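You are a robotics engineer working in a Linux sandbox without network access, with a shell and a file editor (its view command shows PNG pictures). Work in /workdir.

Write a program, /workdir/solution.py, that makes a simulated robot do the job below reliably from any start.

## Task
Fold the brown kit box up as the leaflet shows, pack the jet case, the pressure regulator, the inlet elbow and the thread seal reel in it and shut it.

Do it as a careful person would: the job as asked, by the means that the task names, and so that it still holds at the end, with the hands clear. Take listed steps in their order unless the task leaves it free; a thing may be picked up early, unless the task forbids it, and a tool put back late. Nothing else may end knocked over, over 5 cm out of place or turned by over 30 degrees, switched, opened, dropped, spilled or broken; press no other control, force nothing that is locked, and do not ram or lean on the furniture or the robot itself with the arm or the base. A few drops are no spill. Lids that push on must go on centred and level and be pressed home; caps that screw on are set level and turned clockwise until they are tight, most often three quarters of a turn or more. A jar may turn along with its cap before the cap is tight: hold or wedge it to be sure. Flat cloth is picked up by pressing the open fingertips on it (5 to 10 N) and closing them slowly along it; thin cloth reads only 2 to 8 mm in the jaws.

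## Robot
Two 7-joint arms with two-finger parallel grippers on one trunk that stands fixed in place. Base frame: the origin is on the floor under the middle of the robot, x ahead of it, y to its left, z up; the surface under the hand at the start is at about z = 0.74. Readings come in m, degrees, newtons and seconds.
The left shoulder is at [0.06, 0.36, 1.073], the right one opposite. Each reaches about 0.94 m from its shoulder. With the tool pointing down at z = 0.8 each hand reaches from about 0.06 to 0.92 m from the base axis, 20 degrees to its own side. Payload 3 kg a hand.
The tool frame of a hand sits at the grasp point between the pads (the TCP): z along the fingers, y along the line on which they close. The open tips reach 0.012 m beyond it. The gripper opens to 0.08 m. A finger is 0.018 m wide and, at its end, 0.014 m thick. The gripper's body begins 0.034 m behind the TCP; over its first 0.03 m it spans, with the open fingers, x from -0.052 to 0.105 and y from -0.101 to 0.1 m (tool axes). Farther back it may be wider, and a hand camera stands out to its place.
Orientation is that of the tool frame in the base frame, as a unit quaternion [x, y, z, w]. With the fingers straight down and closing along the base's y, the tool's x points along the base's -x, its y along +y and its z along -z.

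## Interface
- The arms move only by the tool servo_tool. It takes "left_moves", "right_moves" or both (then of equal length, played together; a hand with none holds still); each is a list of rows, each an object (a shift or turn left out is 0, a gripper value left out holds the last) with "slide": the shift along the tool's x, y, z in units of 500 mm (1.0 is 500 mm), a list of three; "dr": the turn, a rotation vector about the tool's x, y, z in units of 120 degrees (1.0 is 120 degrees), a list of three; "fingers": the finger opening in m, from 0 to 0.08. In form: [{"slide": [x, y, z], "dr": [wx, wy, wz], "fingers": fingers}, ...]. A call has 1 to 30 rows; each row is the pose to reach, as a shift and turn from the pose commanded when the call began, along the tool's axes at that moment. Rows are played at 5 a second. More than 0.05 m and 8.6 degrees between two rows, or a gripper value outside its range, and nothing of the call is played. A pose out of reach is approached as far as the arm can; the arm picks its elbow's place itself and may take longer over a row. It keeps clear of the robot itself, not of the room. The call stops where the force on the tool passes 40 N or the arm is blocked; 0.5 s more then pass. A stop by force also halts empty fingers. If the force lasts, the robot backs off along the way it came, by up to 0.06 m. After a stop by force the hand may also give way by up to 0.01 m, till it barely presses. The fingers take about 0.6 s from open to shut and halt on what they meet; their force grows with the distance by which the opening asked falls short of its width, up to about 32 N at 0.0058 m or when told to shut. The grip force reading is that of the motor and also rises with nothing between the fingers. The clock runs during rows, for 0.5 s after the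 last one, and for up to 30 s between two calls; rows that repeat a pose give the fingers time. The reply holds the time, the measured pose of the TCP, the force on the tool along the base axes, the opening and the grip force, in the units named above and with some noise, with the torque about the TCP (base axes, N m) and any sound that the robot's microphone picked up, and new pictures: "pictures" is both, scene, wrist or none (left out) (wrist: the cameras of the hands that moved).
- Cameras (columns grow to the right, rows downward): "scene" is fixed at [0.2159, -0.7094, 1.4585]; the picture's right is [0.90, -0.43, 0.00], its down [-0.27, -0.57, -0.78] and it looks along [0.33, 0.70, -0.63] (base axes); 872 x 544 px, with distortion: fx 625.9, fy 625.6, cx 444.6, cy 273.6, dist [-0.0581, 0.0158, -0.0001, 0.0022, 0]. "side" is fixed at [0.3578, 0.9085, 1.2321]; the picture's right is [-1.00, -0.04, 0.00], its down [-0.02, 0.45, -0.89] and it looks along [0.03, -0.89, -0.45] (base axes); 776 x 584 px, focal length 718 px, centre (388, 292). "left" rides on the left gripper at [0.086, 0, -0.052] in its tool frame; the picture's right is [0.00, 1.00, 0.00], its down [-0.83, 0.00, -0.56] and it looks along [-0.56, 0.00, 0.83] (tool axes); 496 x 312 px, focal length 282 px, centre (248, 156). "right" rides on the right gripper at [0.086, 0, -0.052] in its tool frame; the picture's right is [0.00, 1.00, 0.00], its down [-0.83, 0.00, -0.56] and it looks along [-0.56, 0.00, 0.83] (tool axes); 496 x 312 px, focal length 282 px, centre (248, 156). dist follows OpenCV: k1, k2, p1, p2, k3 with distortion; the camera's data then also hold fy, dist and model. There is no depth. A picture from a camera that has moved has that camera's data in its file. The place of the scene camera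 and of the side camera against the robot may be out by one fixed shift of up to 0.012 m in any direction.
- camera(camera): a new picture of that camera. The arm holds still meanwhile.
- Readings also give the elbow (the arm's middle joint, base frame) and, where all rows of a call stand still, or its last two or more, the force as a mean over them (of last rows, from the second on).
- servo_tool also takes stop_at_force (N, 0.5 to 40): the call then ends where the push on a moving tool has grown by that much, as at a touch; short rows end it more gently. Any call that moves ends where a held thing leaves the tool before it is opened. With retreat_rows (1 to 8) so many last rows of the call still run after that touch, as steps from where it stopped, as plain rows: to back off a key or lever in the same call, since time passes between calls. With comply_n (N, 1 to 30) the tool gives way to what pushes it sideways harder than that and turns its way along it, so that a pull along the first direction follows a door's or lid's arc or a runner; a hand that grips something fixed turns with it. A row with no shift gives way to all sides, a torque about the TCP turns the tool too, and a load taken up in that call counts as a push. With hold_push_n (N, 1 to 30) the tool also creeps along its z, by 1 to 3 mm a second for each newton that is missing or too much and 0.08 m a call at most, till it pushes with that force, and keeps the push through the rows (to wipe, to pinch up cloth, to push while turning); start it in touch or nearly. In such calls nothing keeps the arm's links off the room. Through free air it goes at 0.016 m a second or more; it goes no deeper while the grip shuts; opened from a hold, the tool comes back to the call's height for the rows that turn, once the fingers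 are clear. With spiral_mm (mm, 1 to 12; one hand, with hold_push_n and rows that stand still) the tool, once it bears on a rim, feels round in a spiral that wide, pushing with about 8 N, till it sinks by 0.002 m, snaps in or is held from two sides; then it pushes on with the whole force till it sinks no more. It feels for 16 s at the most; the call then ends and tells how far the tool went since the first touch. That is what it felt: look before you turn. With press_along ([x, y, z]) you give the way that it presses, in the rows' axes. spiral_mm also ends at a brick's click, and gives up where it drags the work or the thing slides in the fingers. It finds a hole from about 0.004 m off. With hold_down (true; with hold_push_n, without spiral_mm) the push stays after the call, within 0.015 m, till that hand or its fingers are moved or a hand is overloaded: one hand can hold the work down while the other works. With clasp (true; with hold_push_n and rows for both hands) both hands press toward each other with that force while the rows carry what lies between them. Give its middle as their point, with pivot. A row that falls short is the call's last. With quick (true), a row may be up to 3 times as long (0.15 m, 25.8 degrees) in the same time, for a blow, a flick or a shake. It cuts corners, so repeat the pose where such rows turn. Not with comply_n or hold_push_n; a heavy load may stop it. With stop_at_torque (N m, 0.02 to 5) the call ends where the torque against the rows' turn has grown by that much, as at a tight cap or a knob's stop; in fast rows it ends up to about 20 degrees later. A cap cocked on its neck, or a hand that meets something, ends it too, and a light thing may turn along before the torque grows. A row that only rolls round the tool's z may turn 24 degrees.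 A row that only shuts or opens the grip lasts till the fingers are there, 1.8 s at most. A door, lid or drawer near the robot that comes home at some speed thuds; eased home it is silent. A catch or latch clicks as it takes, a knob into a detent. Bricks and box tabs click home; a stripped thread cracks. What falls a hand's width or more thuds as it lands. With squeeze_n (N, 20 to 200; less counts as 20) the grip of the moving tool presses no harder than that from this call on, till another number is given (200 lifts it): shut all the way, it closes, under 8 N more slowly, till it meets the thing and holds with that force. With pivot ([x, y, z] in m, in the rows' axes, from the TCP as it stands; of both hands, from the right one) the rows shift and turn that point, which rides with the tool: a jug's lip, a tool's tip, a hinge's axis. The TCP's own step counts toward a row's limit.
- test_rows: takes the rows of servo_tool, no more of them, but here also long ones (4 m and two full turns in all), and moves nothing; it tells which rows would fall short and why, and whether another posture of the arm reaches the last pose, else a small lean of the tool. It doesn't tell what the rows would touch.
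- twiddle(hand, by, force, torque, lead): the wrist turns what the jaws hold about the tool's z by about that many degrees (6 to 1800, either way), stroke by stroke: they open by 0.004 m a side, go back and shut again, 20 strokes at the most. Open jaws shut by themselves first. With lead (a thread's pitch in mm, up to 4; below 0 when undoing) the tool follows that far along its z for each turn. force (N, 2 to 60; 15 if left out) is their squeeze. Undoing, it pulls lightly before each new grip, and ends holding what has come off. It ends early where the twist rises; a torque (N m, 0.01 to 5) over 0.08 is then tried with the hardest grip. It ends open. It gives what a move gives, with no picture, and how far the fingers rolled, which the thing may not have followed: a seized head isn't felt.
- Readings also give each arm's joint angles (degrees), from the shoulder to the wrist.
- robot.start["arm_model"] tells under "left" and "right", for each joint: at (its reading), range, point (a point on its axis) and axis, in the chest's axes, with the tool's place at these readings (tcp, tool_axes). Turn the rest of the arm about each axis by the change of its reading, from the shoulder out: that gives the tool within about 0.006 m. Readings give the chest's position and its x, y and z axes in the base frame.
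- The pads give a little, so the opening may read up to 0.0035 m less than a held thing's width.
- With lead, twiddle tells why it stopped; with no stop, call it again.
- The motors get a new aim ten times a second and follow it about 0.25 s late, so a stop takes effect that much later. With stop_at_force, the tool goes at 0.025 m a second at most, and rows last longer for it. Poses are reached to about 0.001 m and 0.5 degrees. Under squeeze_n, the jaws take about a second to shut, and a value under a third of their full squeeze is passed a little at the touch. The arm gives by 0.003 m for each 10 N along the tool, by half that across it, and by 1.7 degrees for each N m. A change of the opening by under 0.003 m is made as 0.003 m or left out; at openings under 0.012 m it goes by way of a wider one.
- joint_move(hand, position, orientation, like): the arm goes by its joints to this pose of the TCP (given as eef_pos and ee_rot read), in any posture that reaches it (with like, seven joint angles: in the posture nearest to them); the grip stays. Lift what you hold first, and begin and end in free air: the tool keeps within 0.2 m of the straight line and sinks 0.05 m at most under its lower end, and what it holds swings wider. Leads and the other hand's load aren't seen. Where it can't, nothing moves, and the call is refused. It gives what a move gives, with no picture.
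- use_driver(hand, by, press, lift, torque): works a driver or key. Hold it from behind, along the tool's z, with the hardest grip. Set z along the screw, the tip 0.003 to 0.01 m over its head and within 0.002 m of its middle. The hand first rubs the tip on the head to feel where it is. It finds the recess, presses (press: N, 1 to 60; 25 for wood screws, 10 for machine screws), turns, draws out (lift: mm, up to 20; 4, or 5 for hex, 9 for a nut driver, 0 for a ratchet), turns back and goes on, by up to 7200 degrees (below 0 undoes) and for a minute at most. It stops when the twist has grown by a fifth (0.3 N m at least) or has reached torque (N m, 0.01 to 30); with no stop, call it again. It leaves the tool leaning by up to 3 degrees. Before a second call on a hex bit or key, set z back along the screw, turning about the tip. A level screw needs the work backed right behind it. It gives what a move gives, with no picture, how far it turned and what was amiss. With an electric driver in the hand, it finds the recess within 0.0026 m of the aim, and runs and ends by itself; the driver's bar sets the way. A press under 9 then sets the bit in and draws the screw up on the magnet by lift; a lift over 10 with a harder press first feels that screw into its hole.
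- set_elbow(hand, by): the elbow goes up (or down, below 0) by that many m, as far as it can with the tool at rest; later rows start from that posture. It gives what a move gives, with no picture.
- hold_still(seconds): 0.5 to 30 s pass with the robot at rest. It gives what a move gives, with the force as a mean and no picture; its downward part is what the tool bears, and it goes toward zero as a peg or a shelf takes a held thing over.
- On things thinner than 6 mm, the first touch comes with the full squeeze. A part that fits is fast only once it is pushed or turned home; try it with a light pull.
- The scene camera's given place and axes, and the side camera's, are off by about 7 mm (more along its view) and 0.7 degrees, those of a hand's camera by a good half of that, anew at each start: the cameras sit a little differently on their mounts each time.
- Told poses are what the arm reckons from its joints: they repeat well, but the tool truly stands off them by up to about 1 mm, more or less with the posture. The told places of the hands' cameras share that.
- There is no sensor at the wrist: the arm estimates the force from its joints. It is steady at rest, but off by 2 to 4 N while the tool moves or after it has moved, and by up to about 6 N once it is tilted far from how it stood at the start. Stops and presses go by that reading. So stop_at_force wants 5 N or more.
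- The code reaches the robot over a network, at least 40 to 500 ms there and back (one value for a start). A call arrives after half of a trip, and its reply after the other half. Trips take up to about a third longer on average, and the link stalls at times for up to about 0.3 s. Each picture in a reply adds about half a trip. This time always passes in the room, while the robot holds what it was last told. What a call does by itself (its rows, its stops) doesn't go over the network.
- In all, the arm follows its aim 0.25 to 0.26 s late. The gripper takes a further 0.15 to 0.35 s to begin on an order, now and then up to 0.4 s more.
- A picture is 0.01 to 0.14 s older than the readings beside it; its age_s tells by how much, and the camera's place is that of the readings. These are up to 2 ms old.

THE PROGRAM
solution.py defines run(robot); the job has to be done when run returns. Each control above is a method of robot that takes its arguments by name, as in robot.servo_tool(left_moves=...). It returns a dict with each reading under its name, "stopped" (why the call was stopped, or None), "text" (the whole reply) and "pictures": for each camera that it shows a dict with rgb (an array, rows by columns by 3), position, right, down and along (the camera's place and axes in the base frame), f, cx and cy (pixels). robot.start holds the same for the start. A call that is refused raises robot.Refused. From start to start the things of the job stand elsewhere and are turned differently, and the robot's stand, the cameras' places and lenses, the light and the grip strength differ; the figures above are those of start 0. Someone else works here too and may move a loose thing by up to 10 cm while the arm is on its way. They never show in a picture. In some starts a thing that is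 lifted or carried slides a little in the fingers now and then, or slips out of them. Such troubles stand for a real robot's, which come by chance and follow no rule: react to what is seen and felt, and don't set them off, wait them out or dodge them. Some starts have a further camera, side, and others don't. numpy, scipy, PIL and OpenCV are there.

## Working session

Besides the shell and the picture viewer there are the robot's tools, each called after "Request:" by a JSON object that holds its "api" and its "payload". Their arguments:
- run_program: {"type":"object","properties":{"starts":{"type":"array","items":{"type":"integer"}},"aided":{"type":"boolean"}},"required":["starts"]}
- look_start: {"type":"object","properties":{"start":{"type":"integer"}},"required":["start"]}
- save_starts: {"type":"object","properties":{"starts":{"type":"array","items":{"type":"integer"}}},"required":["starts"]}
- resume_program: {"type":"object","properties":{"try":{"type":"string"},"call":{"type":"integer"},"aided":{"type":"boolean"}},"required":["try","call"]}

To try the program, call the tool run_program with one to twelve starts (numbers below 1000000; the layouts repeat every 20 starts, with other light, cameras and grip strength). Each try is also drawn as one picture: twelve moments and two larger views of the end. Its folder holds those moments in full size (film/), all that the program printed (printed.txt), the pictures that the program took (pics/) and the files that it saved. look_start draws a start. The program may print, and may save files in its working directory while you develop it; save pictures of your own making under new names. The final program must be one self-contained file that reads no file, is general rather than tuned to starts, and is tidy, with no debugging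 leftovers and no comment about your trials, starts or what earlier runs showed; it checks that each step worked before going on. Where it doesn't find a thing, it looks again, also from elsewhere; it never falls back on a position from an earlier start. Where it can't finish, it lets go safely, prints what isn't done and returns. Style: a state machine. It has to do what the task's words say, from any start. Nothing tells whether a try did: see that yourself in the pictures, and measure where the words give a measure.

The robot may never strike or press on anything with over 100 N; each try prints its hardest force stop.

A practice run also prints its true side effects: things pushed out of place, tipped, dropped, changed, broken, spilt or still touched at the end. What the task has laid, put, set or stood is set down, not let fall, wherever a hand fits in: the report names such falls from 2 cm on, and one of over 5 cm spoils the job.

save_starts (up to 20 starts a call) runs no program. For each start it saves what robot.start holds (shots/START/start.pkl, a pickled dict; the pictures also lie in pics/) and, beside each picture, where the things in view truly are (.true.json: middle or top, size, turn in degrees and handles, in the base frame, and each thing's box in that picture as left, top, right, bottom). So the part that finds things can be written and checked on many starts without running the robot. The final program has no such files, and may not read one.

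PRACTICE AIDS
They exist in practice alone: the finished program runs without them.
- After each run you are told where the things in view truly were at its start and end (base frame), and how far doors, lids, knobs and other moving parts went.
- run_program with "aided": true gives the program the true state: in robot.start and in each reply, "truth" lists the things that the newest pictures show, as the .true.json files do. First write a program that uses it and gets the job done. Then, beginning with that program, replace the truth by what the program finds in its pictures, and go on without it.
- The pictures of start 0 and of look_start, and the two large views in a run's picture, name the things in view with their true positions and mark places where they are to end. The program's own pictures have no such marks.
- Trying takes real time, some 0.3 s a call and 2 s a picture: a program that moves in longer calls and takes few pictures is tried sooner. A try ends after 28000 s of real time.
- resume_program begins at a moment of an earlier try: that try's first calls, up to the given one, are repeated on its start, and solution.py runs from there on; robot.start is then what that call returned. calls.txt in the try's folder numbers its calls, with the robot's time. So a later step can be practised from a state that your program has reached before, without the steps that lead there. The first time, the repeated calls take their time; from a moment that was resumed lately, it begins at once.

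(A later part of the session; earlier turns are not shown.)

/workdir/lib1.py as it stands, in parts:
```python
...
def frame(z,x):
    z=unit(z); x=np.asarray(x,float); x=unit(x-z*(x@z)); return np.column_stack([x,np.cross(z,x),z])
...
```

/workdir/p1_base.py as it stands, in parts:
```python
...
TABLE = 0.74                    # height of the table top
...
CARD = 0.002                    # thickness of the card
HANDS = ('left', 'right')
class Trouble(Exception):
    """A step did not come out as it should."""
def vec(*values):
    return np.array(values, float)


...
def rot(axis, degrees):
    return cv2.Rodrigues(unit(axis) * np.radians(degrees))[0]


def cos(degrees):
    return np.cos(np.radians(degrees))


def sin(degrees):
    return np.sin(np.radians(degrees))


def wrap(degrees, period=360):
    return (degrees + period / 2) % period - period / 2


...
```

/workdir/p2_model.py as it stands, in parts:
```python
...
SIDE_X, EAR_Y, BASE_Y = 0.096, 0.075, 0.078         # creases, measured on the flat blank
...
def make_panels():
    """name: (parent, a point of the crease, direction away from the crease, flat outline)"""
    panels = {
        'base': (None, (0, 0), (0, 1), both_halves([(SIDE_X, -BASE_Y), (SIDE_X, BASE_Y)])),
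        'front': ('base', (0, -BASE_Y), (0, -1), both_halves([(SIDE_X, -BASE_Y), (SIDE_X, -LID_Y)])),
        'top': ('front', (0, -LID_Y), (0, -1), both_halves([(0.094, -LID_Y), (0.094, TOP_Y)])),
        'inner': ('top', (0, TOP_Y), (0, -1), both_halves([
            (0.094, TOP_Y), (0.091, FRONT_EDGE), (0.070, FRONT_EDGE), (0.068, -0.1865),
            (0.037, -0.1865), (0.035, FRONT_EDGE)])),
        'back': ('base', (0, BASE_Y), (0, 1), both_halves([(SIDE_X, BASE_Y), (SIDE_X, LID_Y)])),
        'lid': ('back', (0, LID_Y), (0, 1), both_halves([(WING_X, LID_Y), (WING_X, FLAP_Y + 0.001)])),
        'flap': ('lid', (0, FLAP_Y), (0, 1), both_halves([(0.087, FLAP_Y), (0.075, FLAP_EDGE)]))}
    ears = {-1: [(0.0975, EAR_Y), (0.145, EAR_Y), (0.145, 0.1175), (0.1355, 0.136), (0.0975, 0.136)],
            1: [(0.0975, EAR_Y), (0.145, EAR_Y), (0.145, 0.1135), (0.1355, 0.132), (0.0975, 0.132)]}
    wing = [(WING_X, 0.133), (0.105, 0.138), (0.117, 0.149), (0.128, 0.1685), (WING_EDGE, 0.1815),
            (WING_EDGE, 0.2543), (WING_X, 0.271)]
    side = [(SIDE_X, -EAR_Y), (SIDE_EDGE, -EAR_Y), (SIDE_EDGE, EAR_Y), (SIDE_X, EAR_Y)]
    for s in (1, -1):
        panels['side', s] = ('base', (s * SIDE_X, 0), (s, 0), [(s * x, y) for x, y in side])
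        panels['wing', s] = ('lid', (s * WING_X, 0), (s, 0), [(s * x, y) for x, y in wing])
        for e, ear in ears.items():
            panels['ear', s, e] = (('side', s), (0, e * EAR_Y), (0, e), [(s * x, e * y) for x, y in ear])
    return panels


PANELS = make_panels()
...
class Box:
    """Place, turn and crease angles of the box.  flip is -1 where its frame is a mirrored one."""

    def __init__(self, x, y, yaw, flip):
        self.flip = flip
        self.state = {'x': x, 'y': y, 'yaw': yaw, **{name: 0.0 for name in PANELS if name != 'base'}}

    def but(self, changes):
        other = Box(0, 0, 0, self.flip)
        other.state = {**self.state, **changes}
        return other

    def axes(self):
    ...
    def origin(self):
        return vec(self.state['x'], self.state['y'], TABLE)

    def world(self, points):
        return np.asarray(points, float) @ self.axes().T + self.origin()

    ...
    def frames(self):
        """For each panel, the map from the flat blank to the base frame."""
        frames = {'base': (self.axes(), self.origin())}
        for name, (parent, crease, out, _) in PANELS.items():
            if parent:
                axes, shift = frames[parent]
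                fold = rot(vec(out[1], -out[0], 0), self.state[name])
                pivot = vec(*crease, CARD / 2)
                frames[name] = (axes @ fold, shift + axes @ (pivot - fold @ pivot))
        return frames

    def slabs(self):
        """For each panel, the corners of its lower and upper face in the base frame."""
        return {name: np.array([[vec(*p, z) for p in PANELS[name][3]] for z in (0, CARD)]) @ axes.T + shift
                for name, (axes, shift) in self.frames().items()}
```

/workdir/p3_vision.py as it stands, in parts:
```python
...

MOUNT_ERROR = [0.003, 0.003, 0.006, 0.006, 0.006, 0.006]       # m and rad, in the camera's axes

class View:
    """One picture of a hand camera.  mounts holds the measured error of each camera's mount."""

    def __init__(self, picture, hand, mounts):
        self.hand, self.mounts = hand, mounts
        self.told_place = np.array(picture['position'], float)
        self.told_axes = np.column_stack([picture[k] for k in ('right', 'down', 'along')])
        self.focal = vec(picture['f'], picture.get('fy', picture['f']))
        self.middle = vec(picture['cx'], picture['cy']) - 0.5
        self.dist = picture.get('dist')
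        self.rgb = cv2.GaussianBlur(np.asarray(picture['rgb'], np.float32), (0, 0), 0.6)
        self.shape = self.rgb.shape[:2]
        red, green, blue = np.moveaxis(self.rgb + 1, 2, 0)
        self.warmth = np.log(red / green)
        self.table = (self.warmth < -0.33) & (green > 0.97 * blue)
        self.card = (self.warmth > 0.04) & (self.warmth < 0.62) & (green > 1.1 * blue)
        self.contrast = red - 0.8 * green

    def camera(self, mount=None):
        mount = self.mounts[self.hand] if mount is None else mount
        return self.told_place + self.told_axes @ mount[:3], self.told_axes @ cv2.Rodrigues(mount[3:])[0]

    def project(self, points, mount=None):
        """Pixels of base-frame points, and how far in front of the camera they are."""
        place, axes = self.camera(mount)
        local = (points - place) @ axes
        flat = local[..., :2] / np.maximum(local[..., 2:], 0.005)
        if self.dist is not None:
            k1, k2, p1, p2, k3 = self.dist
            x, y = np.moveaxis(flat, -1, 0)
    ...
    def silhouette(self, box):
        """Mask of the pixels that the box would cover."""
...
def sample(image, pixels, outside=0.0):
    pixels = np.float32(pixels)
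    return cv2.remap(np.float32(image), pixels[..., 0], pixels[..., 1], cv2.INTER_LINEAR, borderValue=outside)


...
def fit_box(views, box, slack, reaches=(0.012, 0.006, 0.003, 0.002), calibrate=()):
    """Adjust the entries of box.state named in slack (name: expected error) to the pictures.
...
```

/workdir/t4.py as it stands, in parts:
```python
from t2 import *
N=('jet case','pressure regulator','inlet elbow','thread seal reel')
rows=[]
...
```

View /workdir/tmp/a.png

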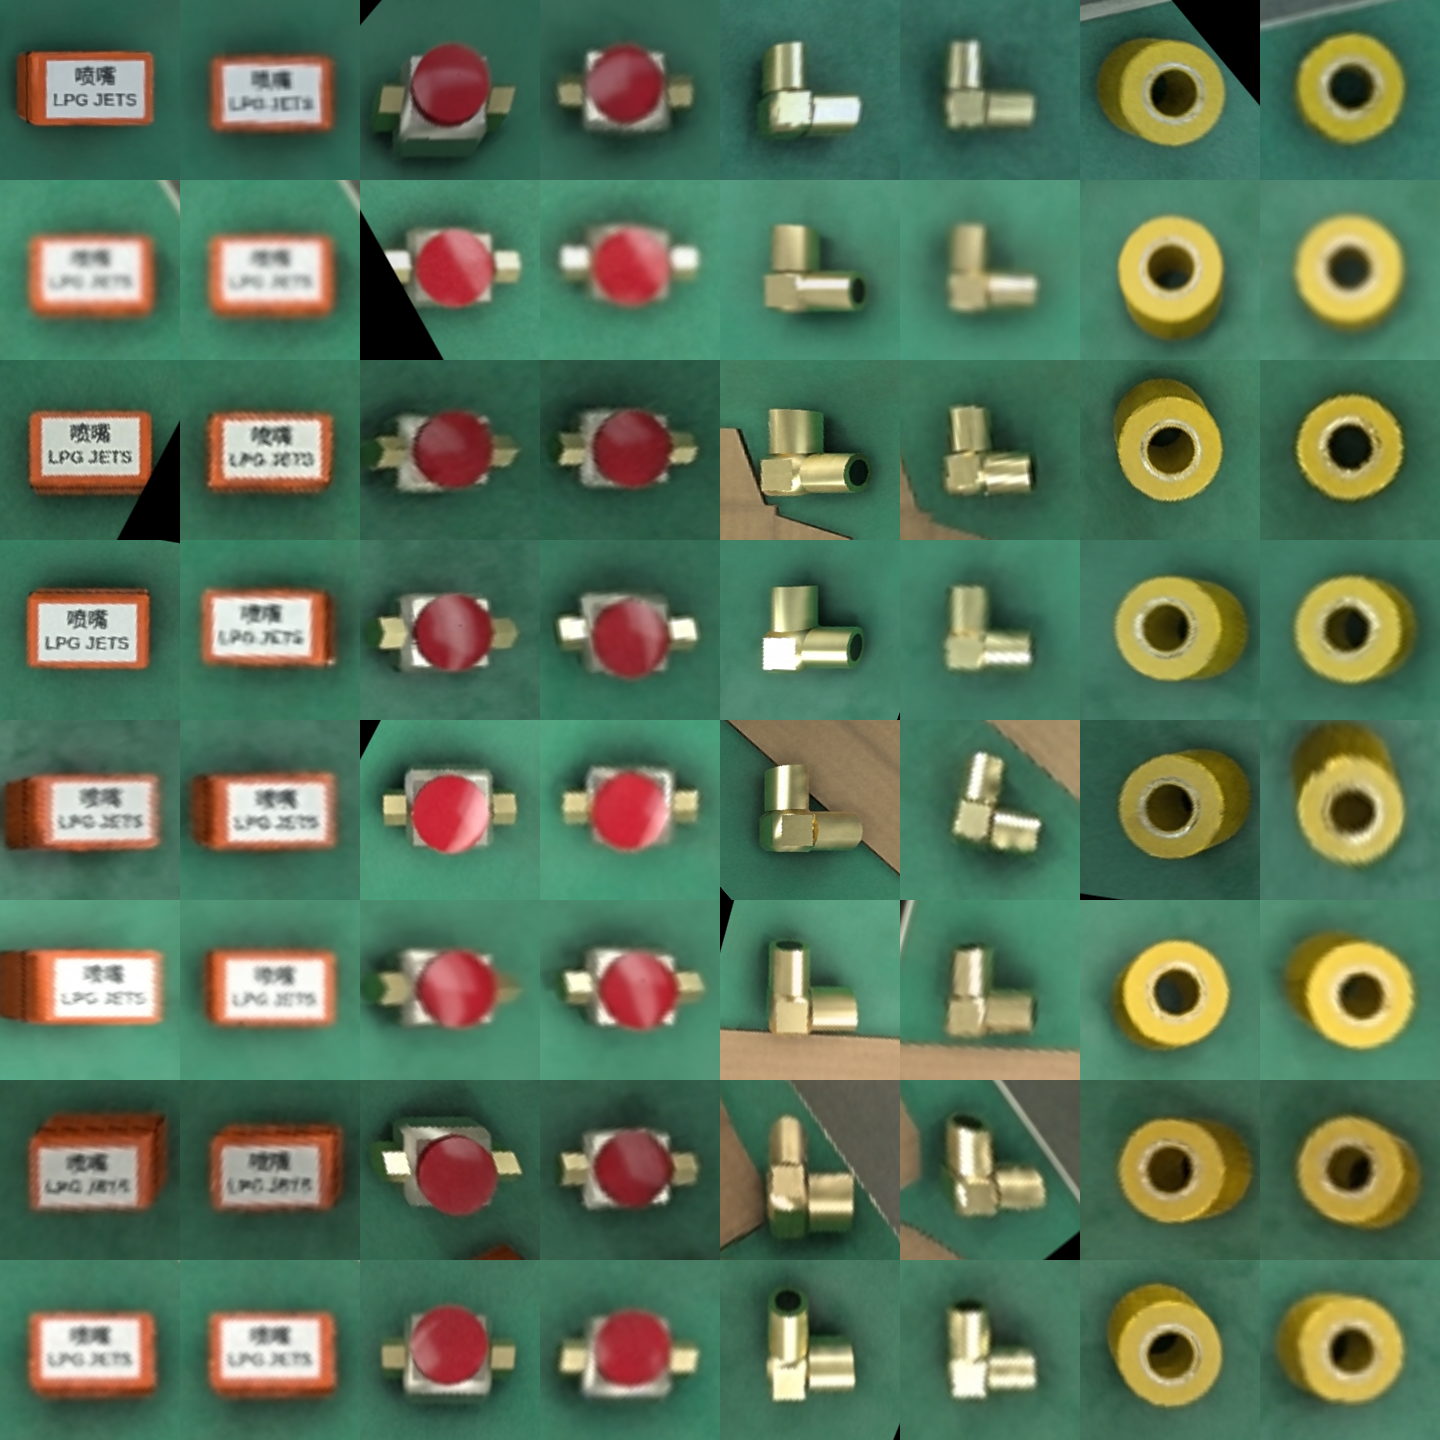

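```bash
cd /workdir && for r in 016 021 024 038 040; do echo "== $r"; grep -v "^$" runs/$r*/printed.txt | cut -c1-170 | sed 's/LBE=[0-9-]* //;s/RBE=[0-9-]* //' | head -34; done
```

```text
== 016
  l err [ 0.2 -0.1  9.5] 0.2 F [-6.1  1.1 22.5] w 0.08
  r err [ 3.5 -3.   2.3] 1.0 F [ 8.6 -3.5  3.8] w 0.08
#6 s t17 ([0.563, -0.048, 0.741], 9.0, 0) LID=1 RS=47
  r err [ 4.8  0.1 11.6] 2.4 F [ 1.6  0.2 21.9] w 0.08
#8 165 t21 ([0.567, -0.047, 0.741], 10.0, 0) LID=1 RFE=-10 RS=145
  r err [ 4.6  0.2 13.8] 2.8 F [ 0.3 -0.9 27.4] w 0.08
#10 0.006 t23 ([0.567, -0.047, 0.741], 10.0, 0) LID=1 RFE=-24 RS=150
  r err [ 4.5  0.4 15.8] 2.9 F [-4.3 -2.4 31.7] w 0.0796
#12 0.002 t24 ([0.567, -0.047, 0.741], 10.0, 0) LID=1 RFE=-32 RS=153
  r err [ 4.5  0.5 16.9] 3.2 F [-6.3 -3.4 35.2] w 0.0792
#14 -0.002 t25 ([0.567, -0.047, 0.741], 10.0, 0) LID=1 RFE=-44 RS=156
#16 rel t28 ([0.566, -0.047, 0.741], 10.0, 0) LID=1 RFE=-24 RS=88
  r err [ 4.  -0.1 15.8] 3.0 F [-3.8 -3.  31.7] w 0.0796
#18 again t31 ([0.566, -0.047, 0.741], 10.0, 0) LID=1 RFE=-41 RS=155
#20 rel t34 ([0.566, -0.047, 0.741], 10.0, 0) LID=1 RFE=-24 RS=89
#23 done t36 ([0.566, -0.046, 0.741], 10.0, 0) RFE=-24 RS=89
  l err [ 0.2 -0.1  9.3] 0.5 F [-6.9  2.1 25. ] w 0.08
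  r err [0.8 0.5 0.2] 0.3 F [-1.9  0.1  0.8] w 0.08
#28 s t48 ([0.571, -0.046, 0.741], 11.0, 0) LID=1 LS=6 RS=89
  r err [-0.7  0.3 -0.9] 0.4 F [-5.5  1.6 -0.8] w 0.08
#31 s t55 ([0.571, -0.046, 0.741], 11.0, 0) LID=1 LS=49 RS=89
  r err [-2.2  0.6  8.7] 1.9 F [-15.3  -7.1  25.8] w 0.08
#33 165 t59 ([0.571, -0.046, 0.741], 11.0, 0) LFE=-10 LID=1 LS=146 RS=89
  r err [-1.7  0.7 11.6] 2.2 F [-15.4  -5.9  31. ] w 0.08
#35 0.006 t61 ([0.571, -0.046, 0.741], 11.0, 0) LFE=-26 LID=1 LS=151 RS=89
  r err [-0.5  0.8 13.5] 2.2 F [-12.9  -5.8  33.3] w 0.08
#37 0.002 t62 ([0.571, -0.046, 0.741], 11.0, 0) LFE=-38 LID=1 LS=155 RS=89
  r err [ 1.   0.9 14.1] 2.1 F [-8.8 -5.2 32.7] w 0.08
#39 -0.002 t63 ([0.571, -0.046, 0.741], 11.0, 0) LFE=-59 LID=1 LS=161 RS=89
#41 rel t66 ([0.571, -0.046, 0.741], 11.0, 0) LFE=-33 LID=1 LS=89 RS=89
#44 done t68 ([0.57, -0.045, 0.741], 11.0, 0) LFE=-33 LS=89 RS=89
== 021
#1 start t174 ([0.554, -0.036, 0.741], 20.0, 0) LFE=86 RFE=84 WT=1
  l err [-0.  -0.4  8.6] 0.3 F [-3.1  1.4 23.6] w 0.0796
  r err [-0.3 -1.4  0.9] 0.3 F [-2.5 -4.2  5.7] w 0.08
  r err [-0.7 -2.   0.1] 0.3 F [ 1.4 -4.2  3.1] w 0.08
#8 lift t187 ([0.554, -0.036, 0.741], 20.0, 0) FW=33 IW=12 LFE=86 RFE=84 WT=13
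  r err [-0.8 -0.5  0.5] 0.4 F [ 0.6 -1.6  4.2] w 0.08
#10 push t190 ([0.554, -0.036, 0.741], 20.0, 0) FW=47 IW=14 LFE=86 RFE=85 RS=87 WT=72
#12 rel t192 ([0.554, -0.036, 0.741], 20.0, 0) IW=3 LS=82 RS=87 WT=34
  r err [-0.3  1.6  1.4] 0.8 F [-0.4  2.8  4.5] w 0.0246
#15 v6 t200 ([0.554, -0.036, 0.741], 20.0, 0) FW=90 IW=55 LFE=91 LID=1 LS=90 RFE=91 WT=100
  r err [-0.3  1.1  1.5] 1.2 F [-3.   1.   5.3] w 0.0109
#19 v7 t203 ([0.554, -0.036, 0.741], 20.0, 0) FW=90 IW=102 LFE=90 LS=90 RFE=90 WT=72
#23 end t208 ([0.554, -0.036, 0.741], 20.0, 0) FW=50 IW=54 LFE=87 RFE=88 RS=90 WT=51
== 024
  r err [ 0.2 -0.9  2.6] 0.1 F [-2.   0.8 10.4] w 0.0074
#5 low t204 ([0.555, -0.036, 0.741], 20.0, 0) FW=90 IW=108 LID=1 LS=90 RS=90 WT=72
  r err [0.3 1.3 1.7] 0.5 F [-2.4  4.4  9. ] w 0.0082
#9 tilt t206 ([0.555, -0.036, 0.741], 20.0, 0) FW=90 IW=103 LID=1 LS=90 RS=90 WT=77
  TXT ['heard: click, click']
  r err [0.3 2.6 0.8] 0.8 F [1.2 8.1 3.4] w 0.0097
#13 tilt2 t209 ([0.555, -0.036, 0.741], 20.0, 0) FW=90 IW=98 LID=1 LS=90 RS=90 WT=83
  r err [0.4 2.5 5.7] 0.6 F [-5.7  7.3 17.5] w 0.0097
#17 down t212 ([0.555, -0.036, 0.741], 20.0, 0) FW=90 IW=98 LID=1 LS=90 RS=90 WT=83
#20 end t215 ([0.555, -0.036, 0.741], 20.0, 0) FW=90 IW=97 LID=1 LS=90 RS=90 WT=82
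  r err [ 0.2 -1.1  9.4] 0.4 F [-13.    1.2  26.5] w 0.0
#23 press t221 ([0.555, -0.036, 0.741], 20.0, 0) FW=90 IW=92 LID=1 LS=90 RS=90 WT=88
#25 end t222 ([0.555, -0.036, 0.741], 20.0, 0) FW=89 IW=91 LID=1 LS=90 WT=88
== 038
[121.1, 31.3, -103.6, 156.3, 47.8, 42.7, -3.1] [36.2, 25.4, 6.5, 110.1, -3.8, 44.6, 23.7]
[124.7, 36.4, -104.3, 146.7, 45.3, 53.6, 7.5]
 home [-7.4, -11.2, 27.2, 149.5, 8.0, 40.8, 34.0] None
  r err [-0.1  0.5  9.2] 0.2 F [-7.2 -2.  24.2] w 0.08
  l err [-0.  -0.3 -0. ] 0.1 F [ 1.2 -1.4 -1.1] w 0.0597
#9 s t307 ([0.56, -0.033, 0.741], 21.0, 0) IW=91 LS=90 LW=98 RS=90 RW=89
  l err [0.3 3.9 0.8] 0.5 F [1.6 7.8 2.5] w 0.0612
#12 s t313 ([0.56, -0.033, 0.741], 20.0, 0) FL=40 IW=91 LS=90 LW=98 RS=90 RW=89
  l err [0.3 0.9 2.5] 0.6 F [2.3 5.1 7.1] w 0.0605
#14 75 t314 ([0.56, -0.033, 0.741], 20.0, 0) FL=73 IW=91 LS=90 LW=98 RS=90 RW=89
#16 let t316 ([0.56, -0.033, 0.741], 20.0, 0) FL=34 IW=91 LS=90 LW=98 RS=90 RW=89
  l err [-0.6  0.7 -0.1] 0.2 F [2.7 2.9 0.9] w 0.0601
#18 hook t319 ([0.56, -0.033, 0.741], 21.0, 0) FL=88 IW=91 LS=90 LW=98 RS=90 RW=89
  l err [-1.3 -0.4 -0.2] 0.3 F [-1.1 -2.6  3. ] w 0.0023
#21 pinch t322 ([0.56, -0.032, 0.741], 21.0, 0) FL=89 IW=91 LS=90 LW=98 RS=90 RW=89
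 home [10.4, 14.4, 8.6, 118.5, -2.7, 47.3, -90.7] None
  r err [ 0.  -0.3  8. ] 0.2 F [-6.6 -0.2 22.7] w 0.08
  l err [-0.1  0.3 -0.7] 0.4 F [6.1 0.1 1. ] w 0.0023
#30 88 t341 ([0.564, -0.031, 0.743], 22.0, 1) BW=78 FL=9 FW=90 IW=91 LID=12 LS=90 LW=98 RS=90 RW=89 WT=88
  l err [-0.2  0.2 -0.1] 0.3 F [ 3.7 -2.2 -1. ] w 0.0023
#34 30 t345 ([0.564, -0.031, 0.742], 21.0, 0) FL=104 FW=90 IW=91 LID=3 LS=90 LW=98 RS=90 RW=89 WT=88
#39 rel t350 ([0.564, -0.031, 0.741], 21.0, 0) FL=56 FW=90 IW=91 LID=2 LS=90 RS=90 RW=89 WT=88
#41 under t355 ([0.565, -0.031, 0.742], 21.0, 1) FL=56 FW=89 IW=91 LID=2 LS=90 LW=98 RS=90 RW=89 WT=88
  l err [-0.7  0.1 -0.8] 0.2 F [ 0.7  0.6 -0.7] w 0.0698
#44 50 t358 ([0.565, -0.031, 0.743], 21.0, 1) BW=46 FL=56 FW=90 IW=91 LID=3 LS=90 LW=98 RS=89 RW=89 WT=88
  l err [-0.9  0.2 -0.7] 0.2 F [-0.2 -0.   0.5] w 0.0698
#47 90 t361 ([0.565, -0.031, 0.743], 21.0, 2) BW=86 FL=56 FW=90 IW=91 LID=8 LW=98 RW=89 WT=88
  l err [-0.2  0.4 -0.6] 0.2 F [0.9 0.9 0.2] w 0.0698
#50 130 t363 ([0.565, -0.031, 0.746], 21.0, 3) BW=90 FL=56 FW=90 IW=91 LID=39 LW=98 RW=89 WT=88
  l err [-0.5 -1.1 -1.4] 0.2 F [0.6 1.  0.3] w 0.0698
#55 156 t367 ([0.607, -0.143, 0.741], 21.0, 0) BW=52 FL=55 FW=89 IW=91 LID=18 LS=90 LW=98 RS=89 RW=89 WT=88
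== 040
#3 free t448 ([0.563, -0.034, 0.741], 20.0, 0) BW=90 FL=55 FW=89 LID=42 LS=90 LW=98 RW=89 WT=88
  l err [-0.5  0.1  0.2] 0.2 F [ 0.1 -1.6  2.7] w 0.0698
#6 157 t450 ([0.564, -0.035, 0.741], 20.0, 0) BW=90 FL=55 FW=89 LID=70 LS=90 LW=98 RS=89 RW=89 WT=88
  r err [-0.1  0.1  0.3] 0.3 F [ 0.  -1.9  1.8] w 0.0796
#9 t1 t452 ([0.564, -0.035, 0.741], 20.0, 0) BW=90 FL=80 FW=89 LID=70 LS=90 LW=98 RS=89 RW=89 WT=88
  r err [-0.1  0.  -0.5] 0.2 F [-0.9 -1.9  2.5] w 0.0796
#12 t2 t453 ([0.564, -0.035, 0.741], 20.0, 0) BW=90 FL=107 FW=89 LID=68 LS=90 LW=98 RS=89 RW=89 WT=88
  l err [-0.1  0.4  0.5] 0.1 F [-1.1  1.6  1.3] w 0.0698
  r err [-0.4  0.4 -0.1] 0.3 F [ 0.1 -1.1  1.8] w 0.0796
#15 167 t455 ([0.565, -0.036, 0.741], 20.0, 0) BW=87 FL=91 FW=89 LID=88 LS=90 LW=98 RS=89 RW=89 WT=88
#17 away t457 ([0.565, -0.036, 0.741], 20.0, 0) BW=87 FL=91 FW=89 LID=88 LS=90 LW=98 RS=89 RW=89 WT=88
  l err [ 0.1 -0.2  2.7] 0.4 F [-1.   0.9  6.3] w 0.0702
#20 press t459 ([0.564, -0.036, 0.741], 20.0, 0) BW=88 FL=85 FW=89 LID=94 LS=90 LW=98 RS=90 RW=89 WT=88
#22 up t461 ([0.564, -0.036, 0.741], 20.0, 0) BW=88 FL=85 FW=89 LID=95 LS=90 RS=90 RW=89 WT=88
#24 up t462 ([0.564, -0.036, 0.741], 20.0, 0) BW=88 FL=85 FW=89 LID=95 LS=90 RS=90 RW=89 WT=88
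#27 end t465 ([0.564, -0.036, 0.741], 20.0, 0) BW=88 FL=85 FW=89 LID=95 LS=90 RS=90 RW=89 WT=88
#30 end t480 ([0.564, -0.036, 0.741], 20.0, 0) BW=88 FL=85 FW=89 LID=95 LS=90 RS=90 RW=89 WT=88
```

```bash
cd /workdir
python3 - <<'E'
s=open('p2_model.py').read()
s=s.replace('''    """Place, turn and crease angles of the box.  flip is -1 where its frame is a mirrored one."""
''','''    """Place, turn and crease angles of the box.  flip is -1 where its frame is a mirrored one.

    The base and the back wall both turn about the crease between them, measured from the table."""
''')
s=s.replace("**{name: 0.0 for name in PANELS if name != 'base'}}","**{name: 0.0 for name in PANELS}}")
s=s.replace("'base': (None, (0, 0), (0, 1),","'base': (None, (0, BASE_Y), (0, -1),").replace("'back': ('base', (0, BASE_Y)","'back': (None, (0, BASE_Y)")
a=s.index("        frames = {'base'"); b=s.index("    def slabs")
s=s[:a]+'''        frames = {}
        for name, (parent, crease, out, _) in PANELS.items():
            axes, shift = frames[parent] if parent else (self.axes(), self.origin())
            fold = rot(vec(out[1], -out[0], 0), self.state[name])
            pivot = vec(*crease, CARD / 2)
            frames[name] = (axes @ fold, shift + axes @ (pivot - fold @ pivot))
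        return frames

    def spot(self, name, x, y):
        """Where a point of the flat blank now is, in the box frame."""
        axes, shift = self.frames()[name]
        return self.local(axes @ vec(x, y, CARD / 2) + shift)

    def height(self):
        return max(slab[..., 2].max() for slab in self.slabs().values()) - TABLE

'''+s[b:]
open('p2_model.py','w').write(s)
s=open('p3_vision.py').read()
s=s.replace('''        self.table = (self.warmth < -0.33) & (green > 0.97 * blue)
        self.card = (self.warmth > 0.04) & (self.warmth < 0.62) & (green > 1.1 * blue)
''','''        self.yellow = np.log(green / blue)
        self.table = (self.warmth < -0.33) & (self.yellow > -0.03)
        self.card = (self.warmth > 0.04) & (self.warmth < 0.62) & (self.yellow > 0.1) & (self.yellow < 0.8)
''')
s=s.replace("def __init__(self, picture, hand, mounts):","def __init__(self, picture, hand, mounts, opening):")
s=s.replace('''        self.contrast = red - 0.8 * green
''','''        self.contrast = red - 0.8 * green
        self.clear = self.past_fingers(opening)

    def past_fingers(self, opening):
        """Mask of the pixels that the hand's own fingers leave free."""
        mask = np.ones(self.shape, np.uint8)
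        for s in (1, -1):
            corners = np.array([(x, s * (opening / 2 + y), z) for z, wide, thick in ((0.016, 0.012, 0.018), (-0.025, 0.017, 0.035))
                                for x in (-wide, wide) for y in (-0.005, thick)])
            local = (corners - CAMERA_PLACE) @ CAMERA_AXES
            cv2.fillConvexPoly(mask, cv2.convexHull(np.int32(local[:, :2] / local[:, 2:] * self.focal + self.middle)), 0)
        return mask.astype(bool)
''')
s=s.replace("MOUNT_ERROR = ","CAMERA_PLACE = vec(0.086, 0, -0.052)                            # a hand camera in its tool frame\nCAMERA_AXES = np.array([(0, 1, 0), (-0.83, 0, -0.56), (-0.56, 0, 0.83)]).T\nMOUNT_ERROR = ")
s+='''def scan_crease(views, box, name, low, high):
    """The angle of a crease that explains the pictures best; of equally good ones, that nearest to box's."""
    angles = np.arange(low, high + 1, 3.0)
    costs = np.abs(angles - box.state[name]) * 0.5
    for view in views:
        masks = np.array([view.silhouette(box.but({name: angle})) for angle in angles], bool)
        open_to_doubt = masks.any(0) & ~masks.all(0) & view.clear
        covered = masks[:, open_to_doubt]
        costs += (covered & view.table[open_to_doubt]).sum(1) + (~covered & view.card[open_to_doubt]).sum(1)
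    return box.but({name: float(angles[np.argmin(costs)])})


def share_of_table(views, box):
    """The share of the model's silhouette in which the pictures show bare table."""
    masks = [(cv2.erode(view.silhouette(box), np.ones((5, 5))) > 0) & view.clear for view in views]
    return sum(view.table[mask].sum() for view, mask in zip(views, masks)) / max(1, sum(m.sum() for m in masks))


'''
open('p3_vision.py','w').write(s)
E
cat > p4_site.py <<'E'
# ---------------------------------------------------------------- the table, the leaflet and the parts

class Grid:
    """A level raster: rows along the base's x, columns along its y."""

    def __init__(self, low, high, cell):
        self.low, self.cell = vec(*low), cell
        self.points = np.stack(np.meshgrid(*[np.arange(a, b, cell) for a, b in zip(low, high)], indexing='ij'), -1)
        self.shape = self.points.shape[:2]

    def pixels(self, view, height):
        points = np.concatenate([self.points, np.full(self.shape + (1,), TABLE + height)], -1)
        return view.project(points)[0]

    def index(self, points):
        """(column, row) of points, as OpenCV counts."""
        return ((np.asarray(points)[..., :2] - self.low) / self.cell)[..., ::-1]

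    def paint(self, polygons):
        mask = np.zeros(self.shape, np.uint8)
        for polygon in polygons:
            cv2.fillPoly(mask, [np.int32(self.index(polygon) * 16)], 1, shift=4)
        return mask

    def distance_to(self, mask):
        return cv2.distanceTransform(np.uint8(mask == 0), cv2.DIST_L2, 5) * self.cell

    def read(self, image, points):
        index = self.index(points)
        return sample(image, index.reshape(1, -1, 2)).reshape(index.shape[:-1])


ROOM = Grid((0.0, -0.95), (1.05, 0.95), 0.004)


def footprint(box):
    return [face for slab in box.slabs().values() for face in slab]


def rectangle(x0, x1, y0, y1):
    return np.array([(x0, y0, 0), (x1, y0, 0), (x1, y1, 0), (x0, y1, 0)], float)


def best_match(score, grid, outlines, band):
    """Slide each outline (polygons about the origin) over score; returns (merit, index, place)."""
    reach = max(np.abs(polygon[:, :2]).max() for outline in outlines for polygon in outline) + band
    half = int(reach / grid.cell) + 1
    stencil = Grid((-half * grid.cell,) * 2, ((half + 0.5) * grid.cell,) * 2, grid.cell)
    padded = cv2.copyMakeBorder(np.float32(score), half, half, half, half, cv2.BORDER_CONSTANT, value=0)
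    best = (-np.inf, 0, None)
    for index, outline in enumerate(outlines):
        inside = stencil.paint(outline)
        around = (stencil.distance_to(inside) < band) & (inside == 0)
        template = np.float32(inside / inside.sum() - around / around.sum()) / 2
        _, merit, _, (column, row) = cv2.minMaxLoc(cv2.matchTemplate(padded, template, cv2.TM_CCORR))
        if merit > best[0]:
            best = (merit, index, grid.points[row, column])
    return best


def search_box(views, shapes):
    """Look for the box anywhere on the table; shapes are its possible flips and turns."""
    score, seen = np.zeros(ROOM.shape), np.full(ROOM.shape, 1e-6)
    for view in views:
        pixels = ROOM.pixels(view, 0.3 * shapes[0].height())
        score += sample(view.clear * np.where(view.card, 1.0, np.where(view.table, -1.0, -0.4)), pixels)
        seen += sample(view.clear, pixels)
    shapes = [shape.but({'x': 0, 'y': 0}) for shape in shapes]
    merit, index, (x, y) = best_match(score / seen, ROOM, [footprint(shape) for shape in shapes], 0.03)
    if merit < 0.45:
        raise Trouble('the box is not to be seen')
    return shapes[index].but({'x': x, 'y': y})


class Site:
    """Where the table top and the leaflet's stand are."""

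    def __init__(self, views, box):
        green = np.uint8(np.any([sample(view.table & view.clear, ROOM.pixels(view, 0)) > 0.5 for view in views], 0))
        green = cv2.morphologyEx(green, cv2.MORPH_OPEN, np.ones((3, 3)))
        _, labels, stats, _ = cv2.connectedComponentsWithStats(green)
        large = np.isin(labels, 1 + np.flatnonzero(stats[1:, cv2.CC_STAT_AREA] > 0.25 * stats[1:, cv2.CC_STAT_AREA].max()))
        top = cv2.fillConvexPoly(np.zeros(ROOM.shape, np.uint8), cv2.convexHull(cv2.findNonZero(np.uint8(large))), 1)
        self.to_edge = ROOM.distance_to(top == 0)
        taken = (self.to_edge > 0.012) & (green == 0) & (ROOM.distance_to(ROOM.paint(footprint(box))) > 0.008)
        core = cv2.morphologyEx(np.uint8(taken), cv2.MORPH_OPEN, np.ones((19, 19)))
        self.to_stand = ROOM.distance_to(taken & (ROOM.distance_to(core) < 0.04))

    def work_place(self, flip):
        """The pose in which both hands can work all round the box."""
        shape = Box(0, -0.05 * flip, 0, flip)
        rim = np.vstack([np.linspace((x, -0.2, 0), (x, 0.33, 0), 40) for x in (-0.15, 0.15)])
        best = None
        for x in np.arange(0.38, 0.66, 0.004):
            points = shape.but({'x': x}).world(rim)
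            cost = (abs(x - 0.54) + 30 * max(0, 0.075 - ROOM.read(self.to_stand, points).min())
                    + 6 * max(0, 0.015 - ROOM.read(self.to_edge - ROOM.distance_to(self.to_edge > 0), points).min()))
            if best is None or cost < best[0]:
                best = (cost, x)
        return shape.but({'x': best[1]})


def disc(radius):
    return np.array([(radius * cos(a), radius * sin(a), 0) for a in range(0, 360, 20)])


class Kind:
    """A kind of part: its outline from above, and its grips as (point, closing direction) in that outline."""

    def __init__(self, outline, period, width, grips, slot, closing):
        self.outline, self.period, self.width, self.grips = outline, period, width, grips
        self.slot, self.closing = slot, closing        # where it goes in the box, and how the fingers close there


PARTS = {
    'jet case': Kind([rectangle(-0.03, 0.03, -0.018, 0.018)], 180, 0.036, [((0, 0), 90)], (-0.043, -0.026), 'y'),
    'pressure regulator': Kind([rectangle(-0.02, 0.02, -0.02, 0.02), rectangle(-0.033, 0.033, -0.007, 0.007)],
                               180, 0.040, [((0, 0), 90)], (0.041, -0.026), 'y'),
    'inlet elbow': Kind([rectangle(-0.022, 0.022, -0.022, -0.003), rectangle(-0.022, -0.003, -0.022, 0.022)],
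                        360, 0.042, [((0, -0.009), 0), ((-0.009, 0), 90)], (-0.040, 0.032), 'x'),
    'thread seal reel': Kind([disc(0.025)], 1, 0.050, [((0, 0), a) for a in range(0, 180, 15)], (0.040, 0.032), 'x')}


def foreign(view, box):
    """Mask of the pixels that show neither the table nor the box's card."""
    own = cv2.dilate(view.silhouette(box), np.ones((7, 7))) > 0
    card = view.card & own
    if card.sum() > 200:
        warmth, yellow = np.median(view.warmth[card]), np.median(view.yellow[card])
        card = own & (np.abs(view.warmth - warmth) < 0.09) & (np.abs(view.yellow - yellow) < 0.22)
    dim = view.rgb.max(2) < 0.3 * np.median(view.rgb.max(2))
    return ~view.table & ~card & ~(dim & own) & view.clear


def name_by_colour(warmth, yellow):
    if np.mean((warmth > 0.75) & (yellow < 0.1)) > 0.15:
        return 'pressure regulator'
    if np.mean((warmth > 0.6) & (yellow > 0.2)) > 0.12:
        return 'jet case'
    if np.mean(yellow > 0.8) > 0.4:
        return 'thread seal reel'
    if np.mean((yellow > 0.15) & (warmth > -0.15)) > 0.35:
        return 'inlet elbow'
    return None


def find_parts(view, box, site, grid, height=0.011):
    """name: (merit, place, turn) of each part that a picture shows within grid."""
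    pixels = grid.pixels(view, height)
    clear = sample(view.clear, pixels) > 0.99
    on_table = (ROOM.read(site.to_edge, grid.points) > 0.008) & (ROOM.read(site.to_stand, grid.points) > 0.008)
    odd = np.uint8((sample(foreign(view, box), pixels) > 0.5) & on_table)
    size = max(2, round(0.006 / grid.cell))
    odd = cv2.morphologyEx(cv2.morphologyEx(odd, cv2.MORPH_OPEN, np.ones((size, size))), cv2.MORPH_CLOSE, np.ones((3, 3)))
    warmth, yellow = sample(view.warmth, pixels), sample(view.yellow, pixels)
    count, labels, stats, _ = cv2.connectedComponentsWithStats(odd)
    found = {}
    for label in range(1, count):
        blob = labels == label
        if not 0.0006 < stats[label, cv2.CC_STAT_AREA] * grid.cell ** 2 < 0.0055 or stats[label, 2:4].max() * grid.cell > 0.11:
            continue
        name = name_by_colour(warmth[blob], yellow[blob])
        if name is None or not clear[cv2.dilate(np.uint8(blob), np.ones((3, 3))) > 0].all():
            continue
        middle = grid.points[blob].mean(0)
        patch = Grid(middle - 0.055, middle + 0.055, 0.001)
        filled = cv2.fillPoly(np.uint8(blob), cv2.findContours(np.uint8(blob), cv2.RETR_EXTERNAL, cv2.CHAIN_APPROX_NONE)[0], 1)
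        turns = np.arange(0, PARTS[name].period, 3)
        outlines = [[polygon @ rot(Z, turn).T for polygon in PARTS[name].outline] for turn in turns]
        merit, index, place = best_match(2 * grid.read(filled, patch.points) - 1, patch, outlines, 0.008)
        if merit > found.get(name, (0.45,))[0]:
            found[name] = (merit, place, float(turns[index]))
    return found


E
cat > t2.py <<'E'
import pickle,sys,time
exec(''.join(open(f).read() for f in('p1_base.py','p2_model.py','p3_vision.py','p4_site.py')))
np.set_printoptions(precision=2,suppress=True,linewidth=200)
def tbox(T):
    B=T['brown kit box']; f=1 if abs(B['yaw'])<90 else -1
    return Box(*B['centre'][:2],B['yaw'] if f>0 else wrap(B['yaw']-180),f)
POSE={'x':0.01,'y':0.01,'yaw':3}
def load(s):
    L=pickle.load(open(f'runs/041_start{s}/log.pkl','rb')); M={h:np.zeros(6) for h in HANDS}
    for l in L: l['v']=View(l['pic'],l['hand'],M,0.0 if l['tag'] in 'AB' else 0.08)
    return L,M
E
cat > t5.py <<'E'
from t2 import *
ims=[]
for s in (0,1,3,4,8,11,15,18):
    L,M=load(s); C=[l for l in L if l['tag'] in('own','own2','down','other','dragged')]; S=[l for l in L if l['tag'] in 'AB']; V=[l['v'] for l in S]
    T=S[-1]['truth']; t=tbox(T); t0=time.time()
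    b=search_box(V,[Box(0,0,a,f) for f in(1,-1) for a in range(-90,90,3)]); t1=time.time()
    fit_box([l['v'] for l in C],tbox(L[-1]['truth']),POSE,calibrate=HANDS)
    b2,d,n=fit_box(V,b,POSE); site=Site(V,b2); w=site.work_place(b.flip); t2=time.time()
    print(s,b.flip,*[vec(*[(x.state[k]-t.state[k])*(1000 if k!='yaw' else 1) for k in POSE]) for x in(b,b2)],'cx %.3f'%w.state['x'],'%.1f %.1f'%(t1-t0,t2-t1))
    out=[]
    for v in V:
        for n,(m,p,a) in find_parts(v,b2,site,Grid((0.15,-0.85),(0.95,0.85),0.002)).items():
            out.append(f"{n[-5:]} {m:.2f} {np.linalg.norm(p-T[n]['centre'][:2])*1000:.0f}mm {wrap(a-T[n]['yaw'],PARTS[n].period):.0f}")
    print('   ',' | '.join(sorted(out)),'%.1f'%(time.time()-t2))
    im=np.dstack([site.to_edge>0,site.to_stand==0,ROOM.paint(footprint(w))])*np.uint8(200); im[ROOM.paint(footprint(b2))>0]//=2; ims.append(im[::-1,::-1])
v=L[-1]['v']; ims.append(cv2.resize(np.uint8(v.rgb*(0.4+0.6*v.clear[...,None]))[:,:,::-1],im.shape[1::-1]))
cv2.imwrite('tmp/a.png',np.vstack([np.hstack(ims[i:i+3]) for i in range(0,9,3)]))
E
python3 t5.py
```

```text
0 -1 [-2. -7.  0.] [-0.03  0.5   0.47] cx 0.472 0.4 0.5Traceback (most recent call last):
  File "/workdir/t5.py", line 12, in <module>
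    for n,(m,p,a) in find_parts(v,b2,site,Grid((0.15,-0.85),(0.95,0.85),0.002)).items():
                     ~~~~~~~~~~^^^^^^^^^^^^^^^^^^^^^^^^^^^^^^^^^^^^^^^^^^^^^^^^
  File "<string>", line 495, in find_parts
  File "<string>", line 374, in read
  File "<string>", line 244, in sample
cv2.error: OpenCV(4.12.0) /io/opencv/modules/imgproc/src/imgwarp.cpp:1713: error: (-215:Assertion failed) dst.cols < SHRT_MAX && dst.rows < SHRT_MAX && src.cols < SHRT_MAX && src.rows < SHRT_MAX in function 'remap'
```

```bash
cd /workdir && python3 - <<'E'
s=open('p4_site.py').read()
s=s.replace("return sample(image, index.reshape(1, -1, 2)).reshape(index.shape[:-1])","return sample(image, index if index.ndim == 3 else index.reshape(1, -1, 2)).reshape(index.shape[:-1])")
open('p4_site.py','w').write(s)
E
python3 t5.py
```

```text
0 -1 [-2. -7.  0.] [-0.03  0.5   0.47] cx 0.472 0.4 0.5
     reel 0.57 5mm 0 | elbow 0.59 661mm -105 | elbow 0.60 683mm -9 | elbow 0.88 4mm 0 | elbow 0.88 4mm 0 | lator 0.82 4mm 2 0.4
1 1 [-1.  3. -1.] [ 1.51  2.24 -0.41] cx 0.460 0.4 0.5
    elbow 0.59 691mm 46 | elbow 0.86 2mm -2 | elbow 0.87 3mm 1 | lator 0.79 3mm -1 | lator 0.80 2mm -1 0.4
3 1 [0. 2. 0.] [-0.47 -0.18 -0.03] cx 0.420 0.4 0.5
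     reel 0.66 2mm 0 |  reel 0.67 1mm 0 | elbow 0.59 614mm -143 | elbow 0.84 1mm -5 | lator 0.80 1mm 3 | lator 0.81 1mm 3 0.3
4 1 [-3.  6.  0.] [-0.35 -1.22  0.06] cx 0.500 0.4 0.5
     reel 0.55 7mm 0 |  reel 0.56 7mm 0 | elbow 0.58 736mm -101 | elbow 0.59 737mm -11 | elbow 0.85 1mm 1 | elbow 0.86 2mm 1 | lator 0.79 3mm -2 | lator 0.82 2mm -2 0.4
8 1 [-6. -2. -2.] [-0.03  0.18  0.15] cx 0.532 0.4 0.5
    elbow 0.58 776mm -161 | elbow 0.59 776mm -80 | elbow 0.88 4mm -2 | elbow 0.89 4mm -2 | lator 0.81 1mm -1 | lator 0.82 0mm -1 0.5
11 1 [ 0. -1.  0.] [ 2.26 -0.04  0.02] cx 0.524 0.4 0.4
     reel 0.53 8mm 0 |  reel 0.53 9mm 0 |  reel 0.54 9mm 0 |  reel 0.55 12mm 0 | elbow 0.59 596mm -138 | elbow 0.60 616mm 42 | elbow 0.76 2mm -3 | lator 0.77 1mm -2 | lator 0.80 3mm -2 0.4
15 1 [5. 2. 1.] [-0.52  0.9   0.2 ] cx 0.516 0.4 0.5
     case 0.55 16mm 89 |  reel 0.51 13mm 0 | elbow 0.77 5mm 8 | elbow 0.85 2mm -1 | lator 0.77 1mm -3 0.3
18 1 [-4.  0. -1.] [ 0.26 -0.29 -0.31] cx 0.436 0.4 0.5
     reel 0.50 12mm 0 |  reel 0.51 8mm 0 |  reel 0.54 8mm 0 | elbow 0.49 124mm -21 | elbow 0.58 685mm -174 | elbow 0.76 1mm 6 | lator 0.72 1mm 1 | lator 0.72 2mm 1 0.4
```

```bash
cd /workdir && cp tmp/a.png tmp/site.png; cat > t6.py <<'E'
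from t2 import *
rows=[]
for s in (0,1,11,15):
    L,M=load(s); S=[l for l in L if l['tag'] in 'AB']; T=S[-1]['truth']; b=tbox(T); row=[]
    for n in PARTS:
        c=vec(*T[n]['centre']); v=min(S,key=lambda l:np.linalg.norm(l['v'].project(c)[0]-(248,140)))['v']
        g=Grid(c[:2]-.05,c[:2]+.0499,0.001); q=g.pixels(v,0.011)
        row+=[np.uint8(sample(v.rgb,q))[:,:,::-1],np.uint8(np.dstack([sample(m,q) for m in (foreign(v,b),v.table,v.card)])*255)]
        m=sample(~v.table,q)>0.5; print(s,n[-5:],np.percentile(sample(v.warmth,q)[m],[10,50,75,90]),np.percentile(sample(v.yellow,q)[m],[10,50,75,90]),m.sum(),'table',np.percentile(v.warmth[v.table],[5,50,95]),np.percentile(v.yellow[v.table],[5,50,95]))
    rows.append(np.hstack(row))
a=cv2.resize(np.vstack(rows),None,fx=1.78,fy=1.78); b=cv2.imread('tmp/site.png')
cv2.imwrite('tmp/a.png',np.vstack([a,cv2.resize(b,(a.shape[1],b.shape[0]))]))
E
python3 t6.py
```

```text
0  case [-0.08  0.04  0.34  0.46] [-0.02  0.07  0.28  0.33] 2851 table [-0.8  -0.69 -0.57] [0.18 0.2  0.21]
0 lator [-0.18  0.28  0.8   1.34] [-0.23  0.05  0.17  0.3 ] 2395 table [-0.8  -0.69 -0.59] [0.18 0.2  0.23]
0 elbow [-0.24 -0.05 -0.03 -0.02] [0.15 0.25 0.28 0.31] 1431 table [-0.83 -0.71 -0.6 ] [0.13 0.16 0.18]
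0  reel [-0.23  0.02  0.06  0.07] [0.06 0.69 1.06 1.22] 3271 table [-0.83 -0.71 -0.6 ] [0.13 0.16 0.18]
1  case [-0.04  0.08  0.32  0.5 ] [0.01 0.14 0.32 0.41] 3166 table [-0.78 -0.65 -0.56] [0.21 0.24 0.26]
1 lator [-0.19  0.31  1.    1.41] [-0.21  0.07  0.16  0.23] 2451 table [-0.78 -0.65 -0.56] [0.21 0.24 0.26]
1 elbow [-0.24  0.    0.04  0.06] [0.18 0.31 0.34 0.37] 1425 table [-0.74 -0.62 -0.54] [0.19 0.21 0.23]
1  reel [-0.19  0.08  0.1   0.1 ] [0.37 0.61 0.73 0.83] 2847 table [-0.7  -0.61 -0.55] [0.19 0.21 0.23]
11  case [-0.04  0.05  0.32  0.46] [0.02 0.15 0.3  0.37] 3168 table [-0.78 -0.64 -0.55] [0.21 0.24 0.26]
11 lator [-0.16  0.34  0.82  1.29] [-0.15  0.08  0.2   0.29] 2519 table [-0.76 -0.64 -0.56] [0.22 0.24 0.27]
11 elbow [-0.21  0.08  0.18  0.18] [0.15 0.28 0.32 0.36] 4240 table [-0.7  -0.59 -0.52] [0.21 0.23 0.26]
11  reel [-0.16  0.11  0.12  0.14] [0.48 0.82 0.98 1.77] 3291 table [-0.76 -0.64 -0.56] [0.22 0.24 0.27]
15  case [-0.05  0.12  0.47  0.72] [0.05 0.25 0.4  0.61] 3452 table [-0.77 -0.64 -0.52] [0.22 0.26 0.29]
15 lator [-0.15  0.24  0.76  1.27] [-0.13  0.1   0.24  0.33] 2461 table [-0.77 -0.64 -0.52] [0.22 0.26 0.29]
15 elbow [-0.12  0.    0.11  0.21] [0.13 0.29 0.35 0.4 ] 5949 table [-0.66 -0.55 -0.47] [0.25 0.27 0.3 ]
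15  reel [-0.15  0.16  0.18  0.22] [0.49 0.79 0.97 1.59] 3321 table [-0.64 -0.55 -0.47] [0.25 0.27 0.31]
```

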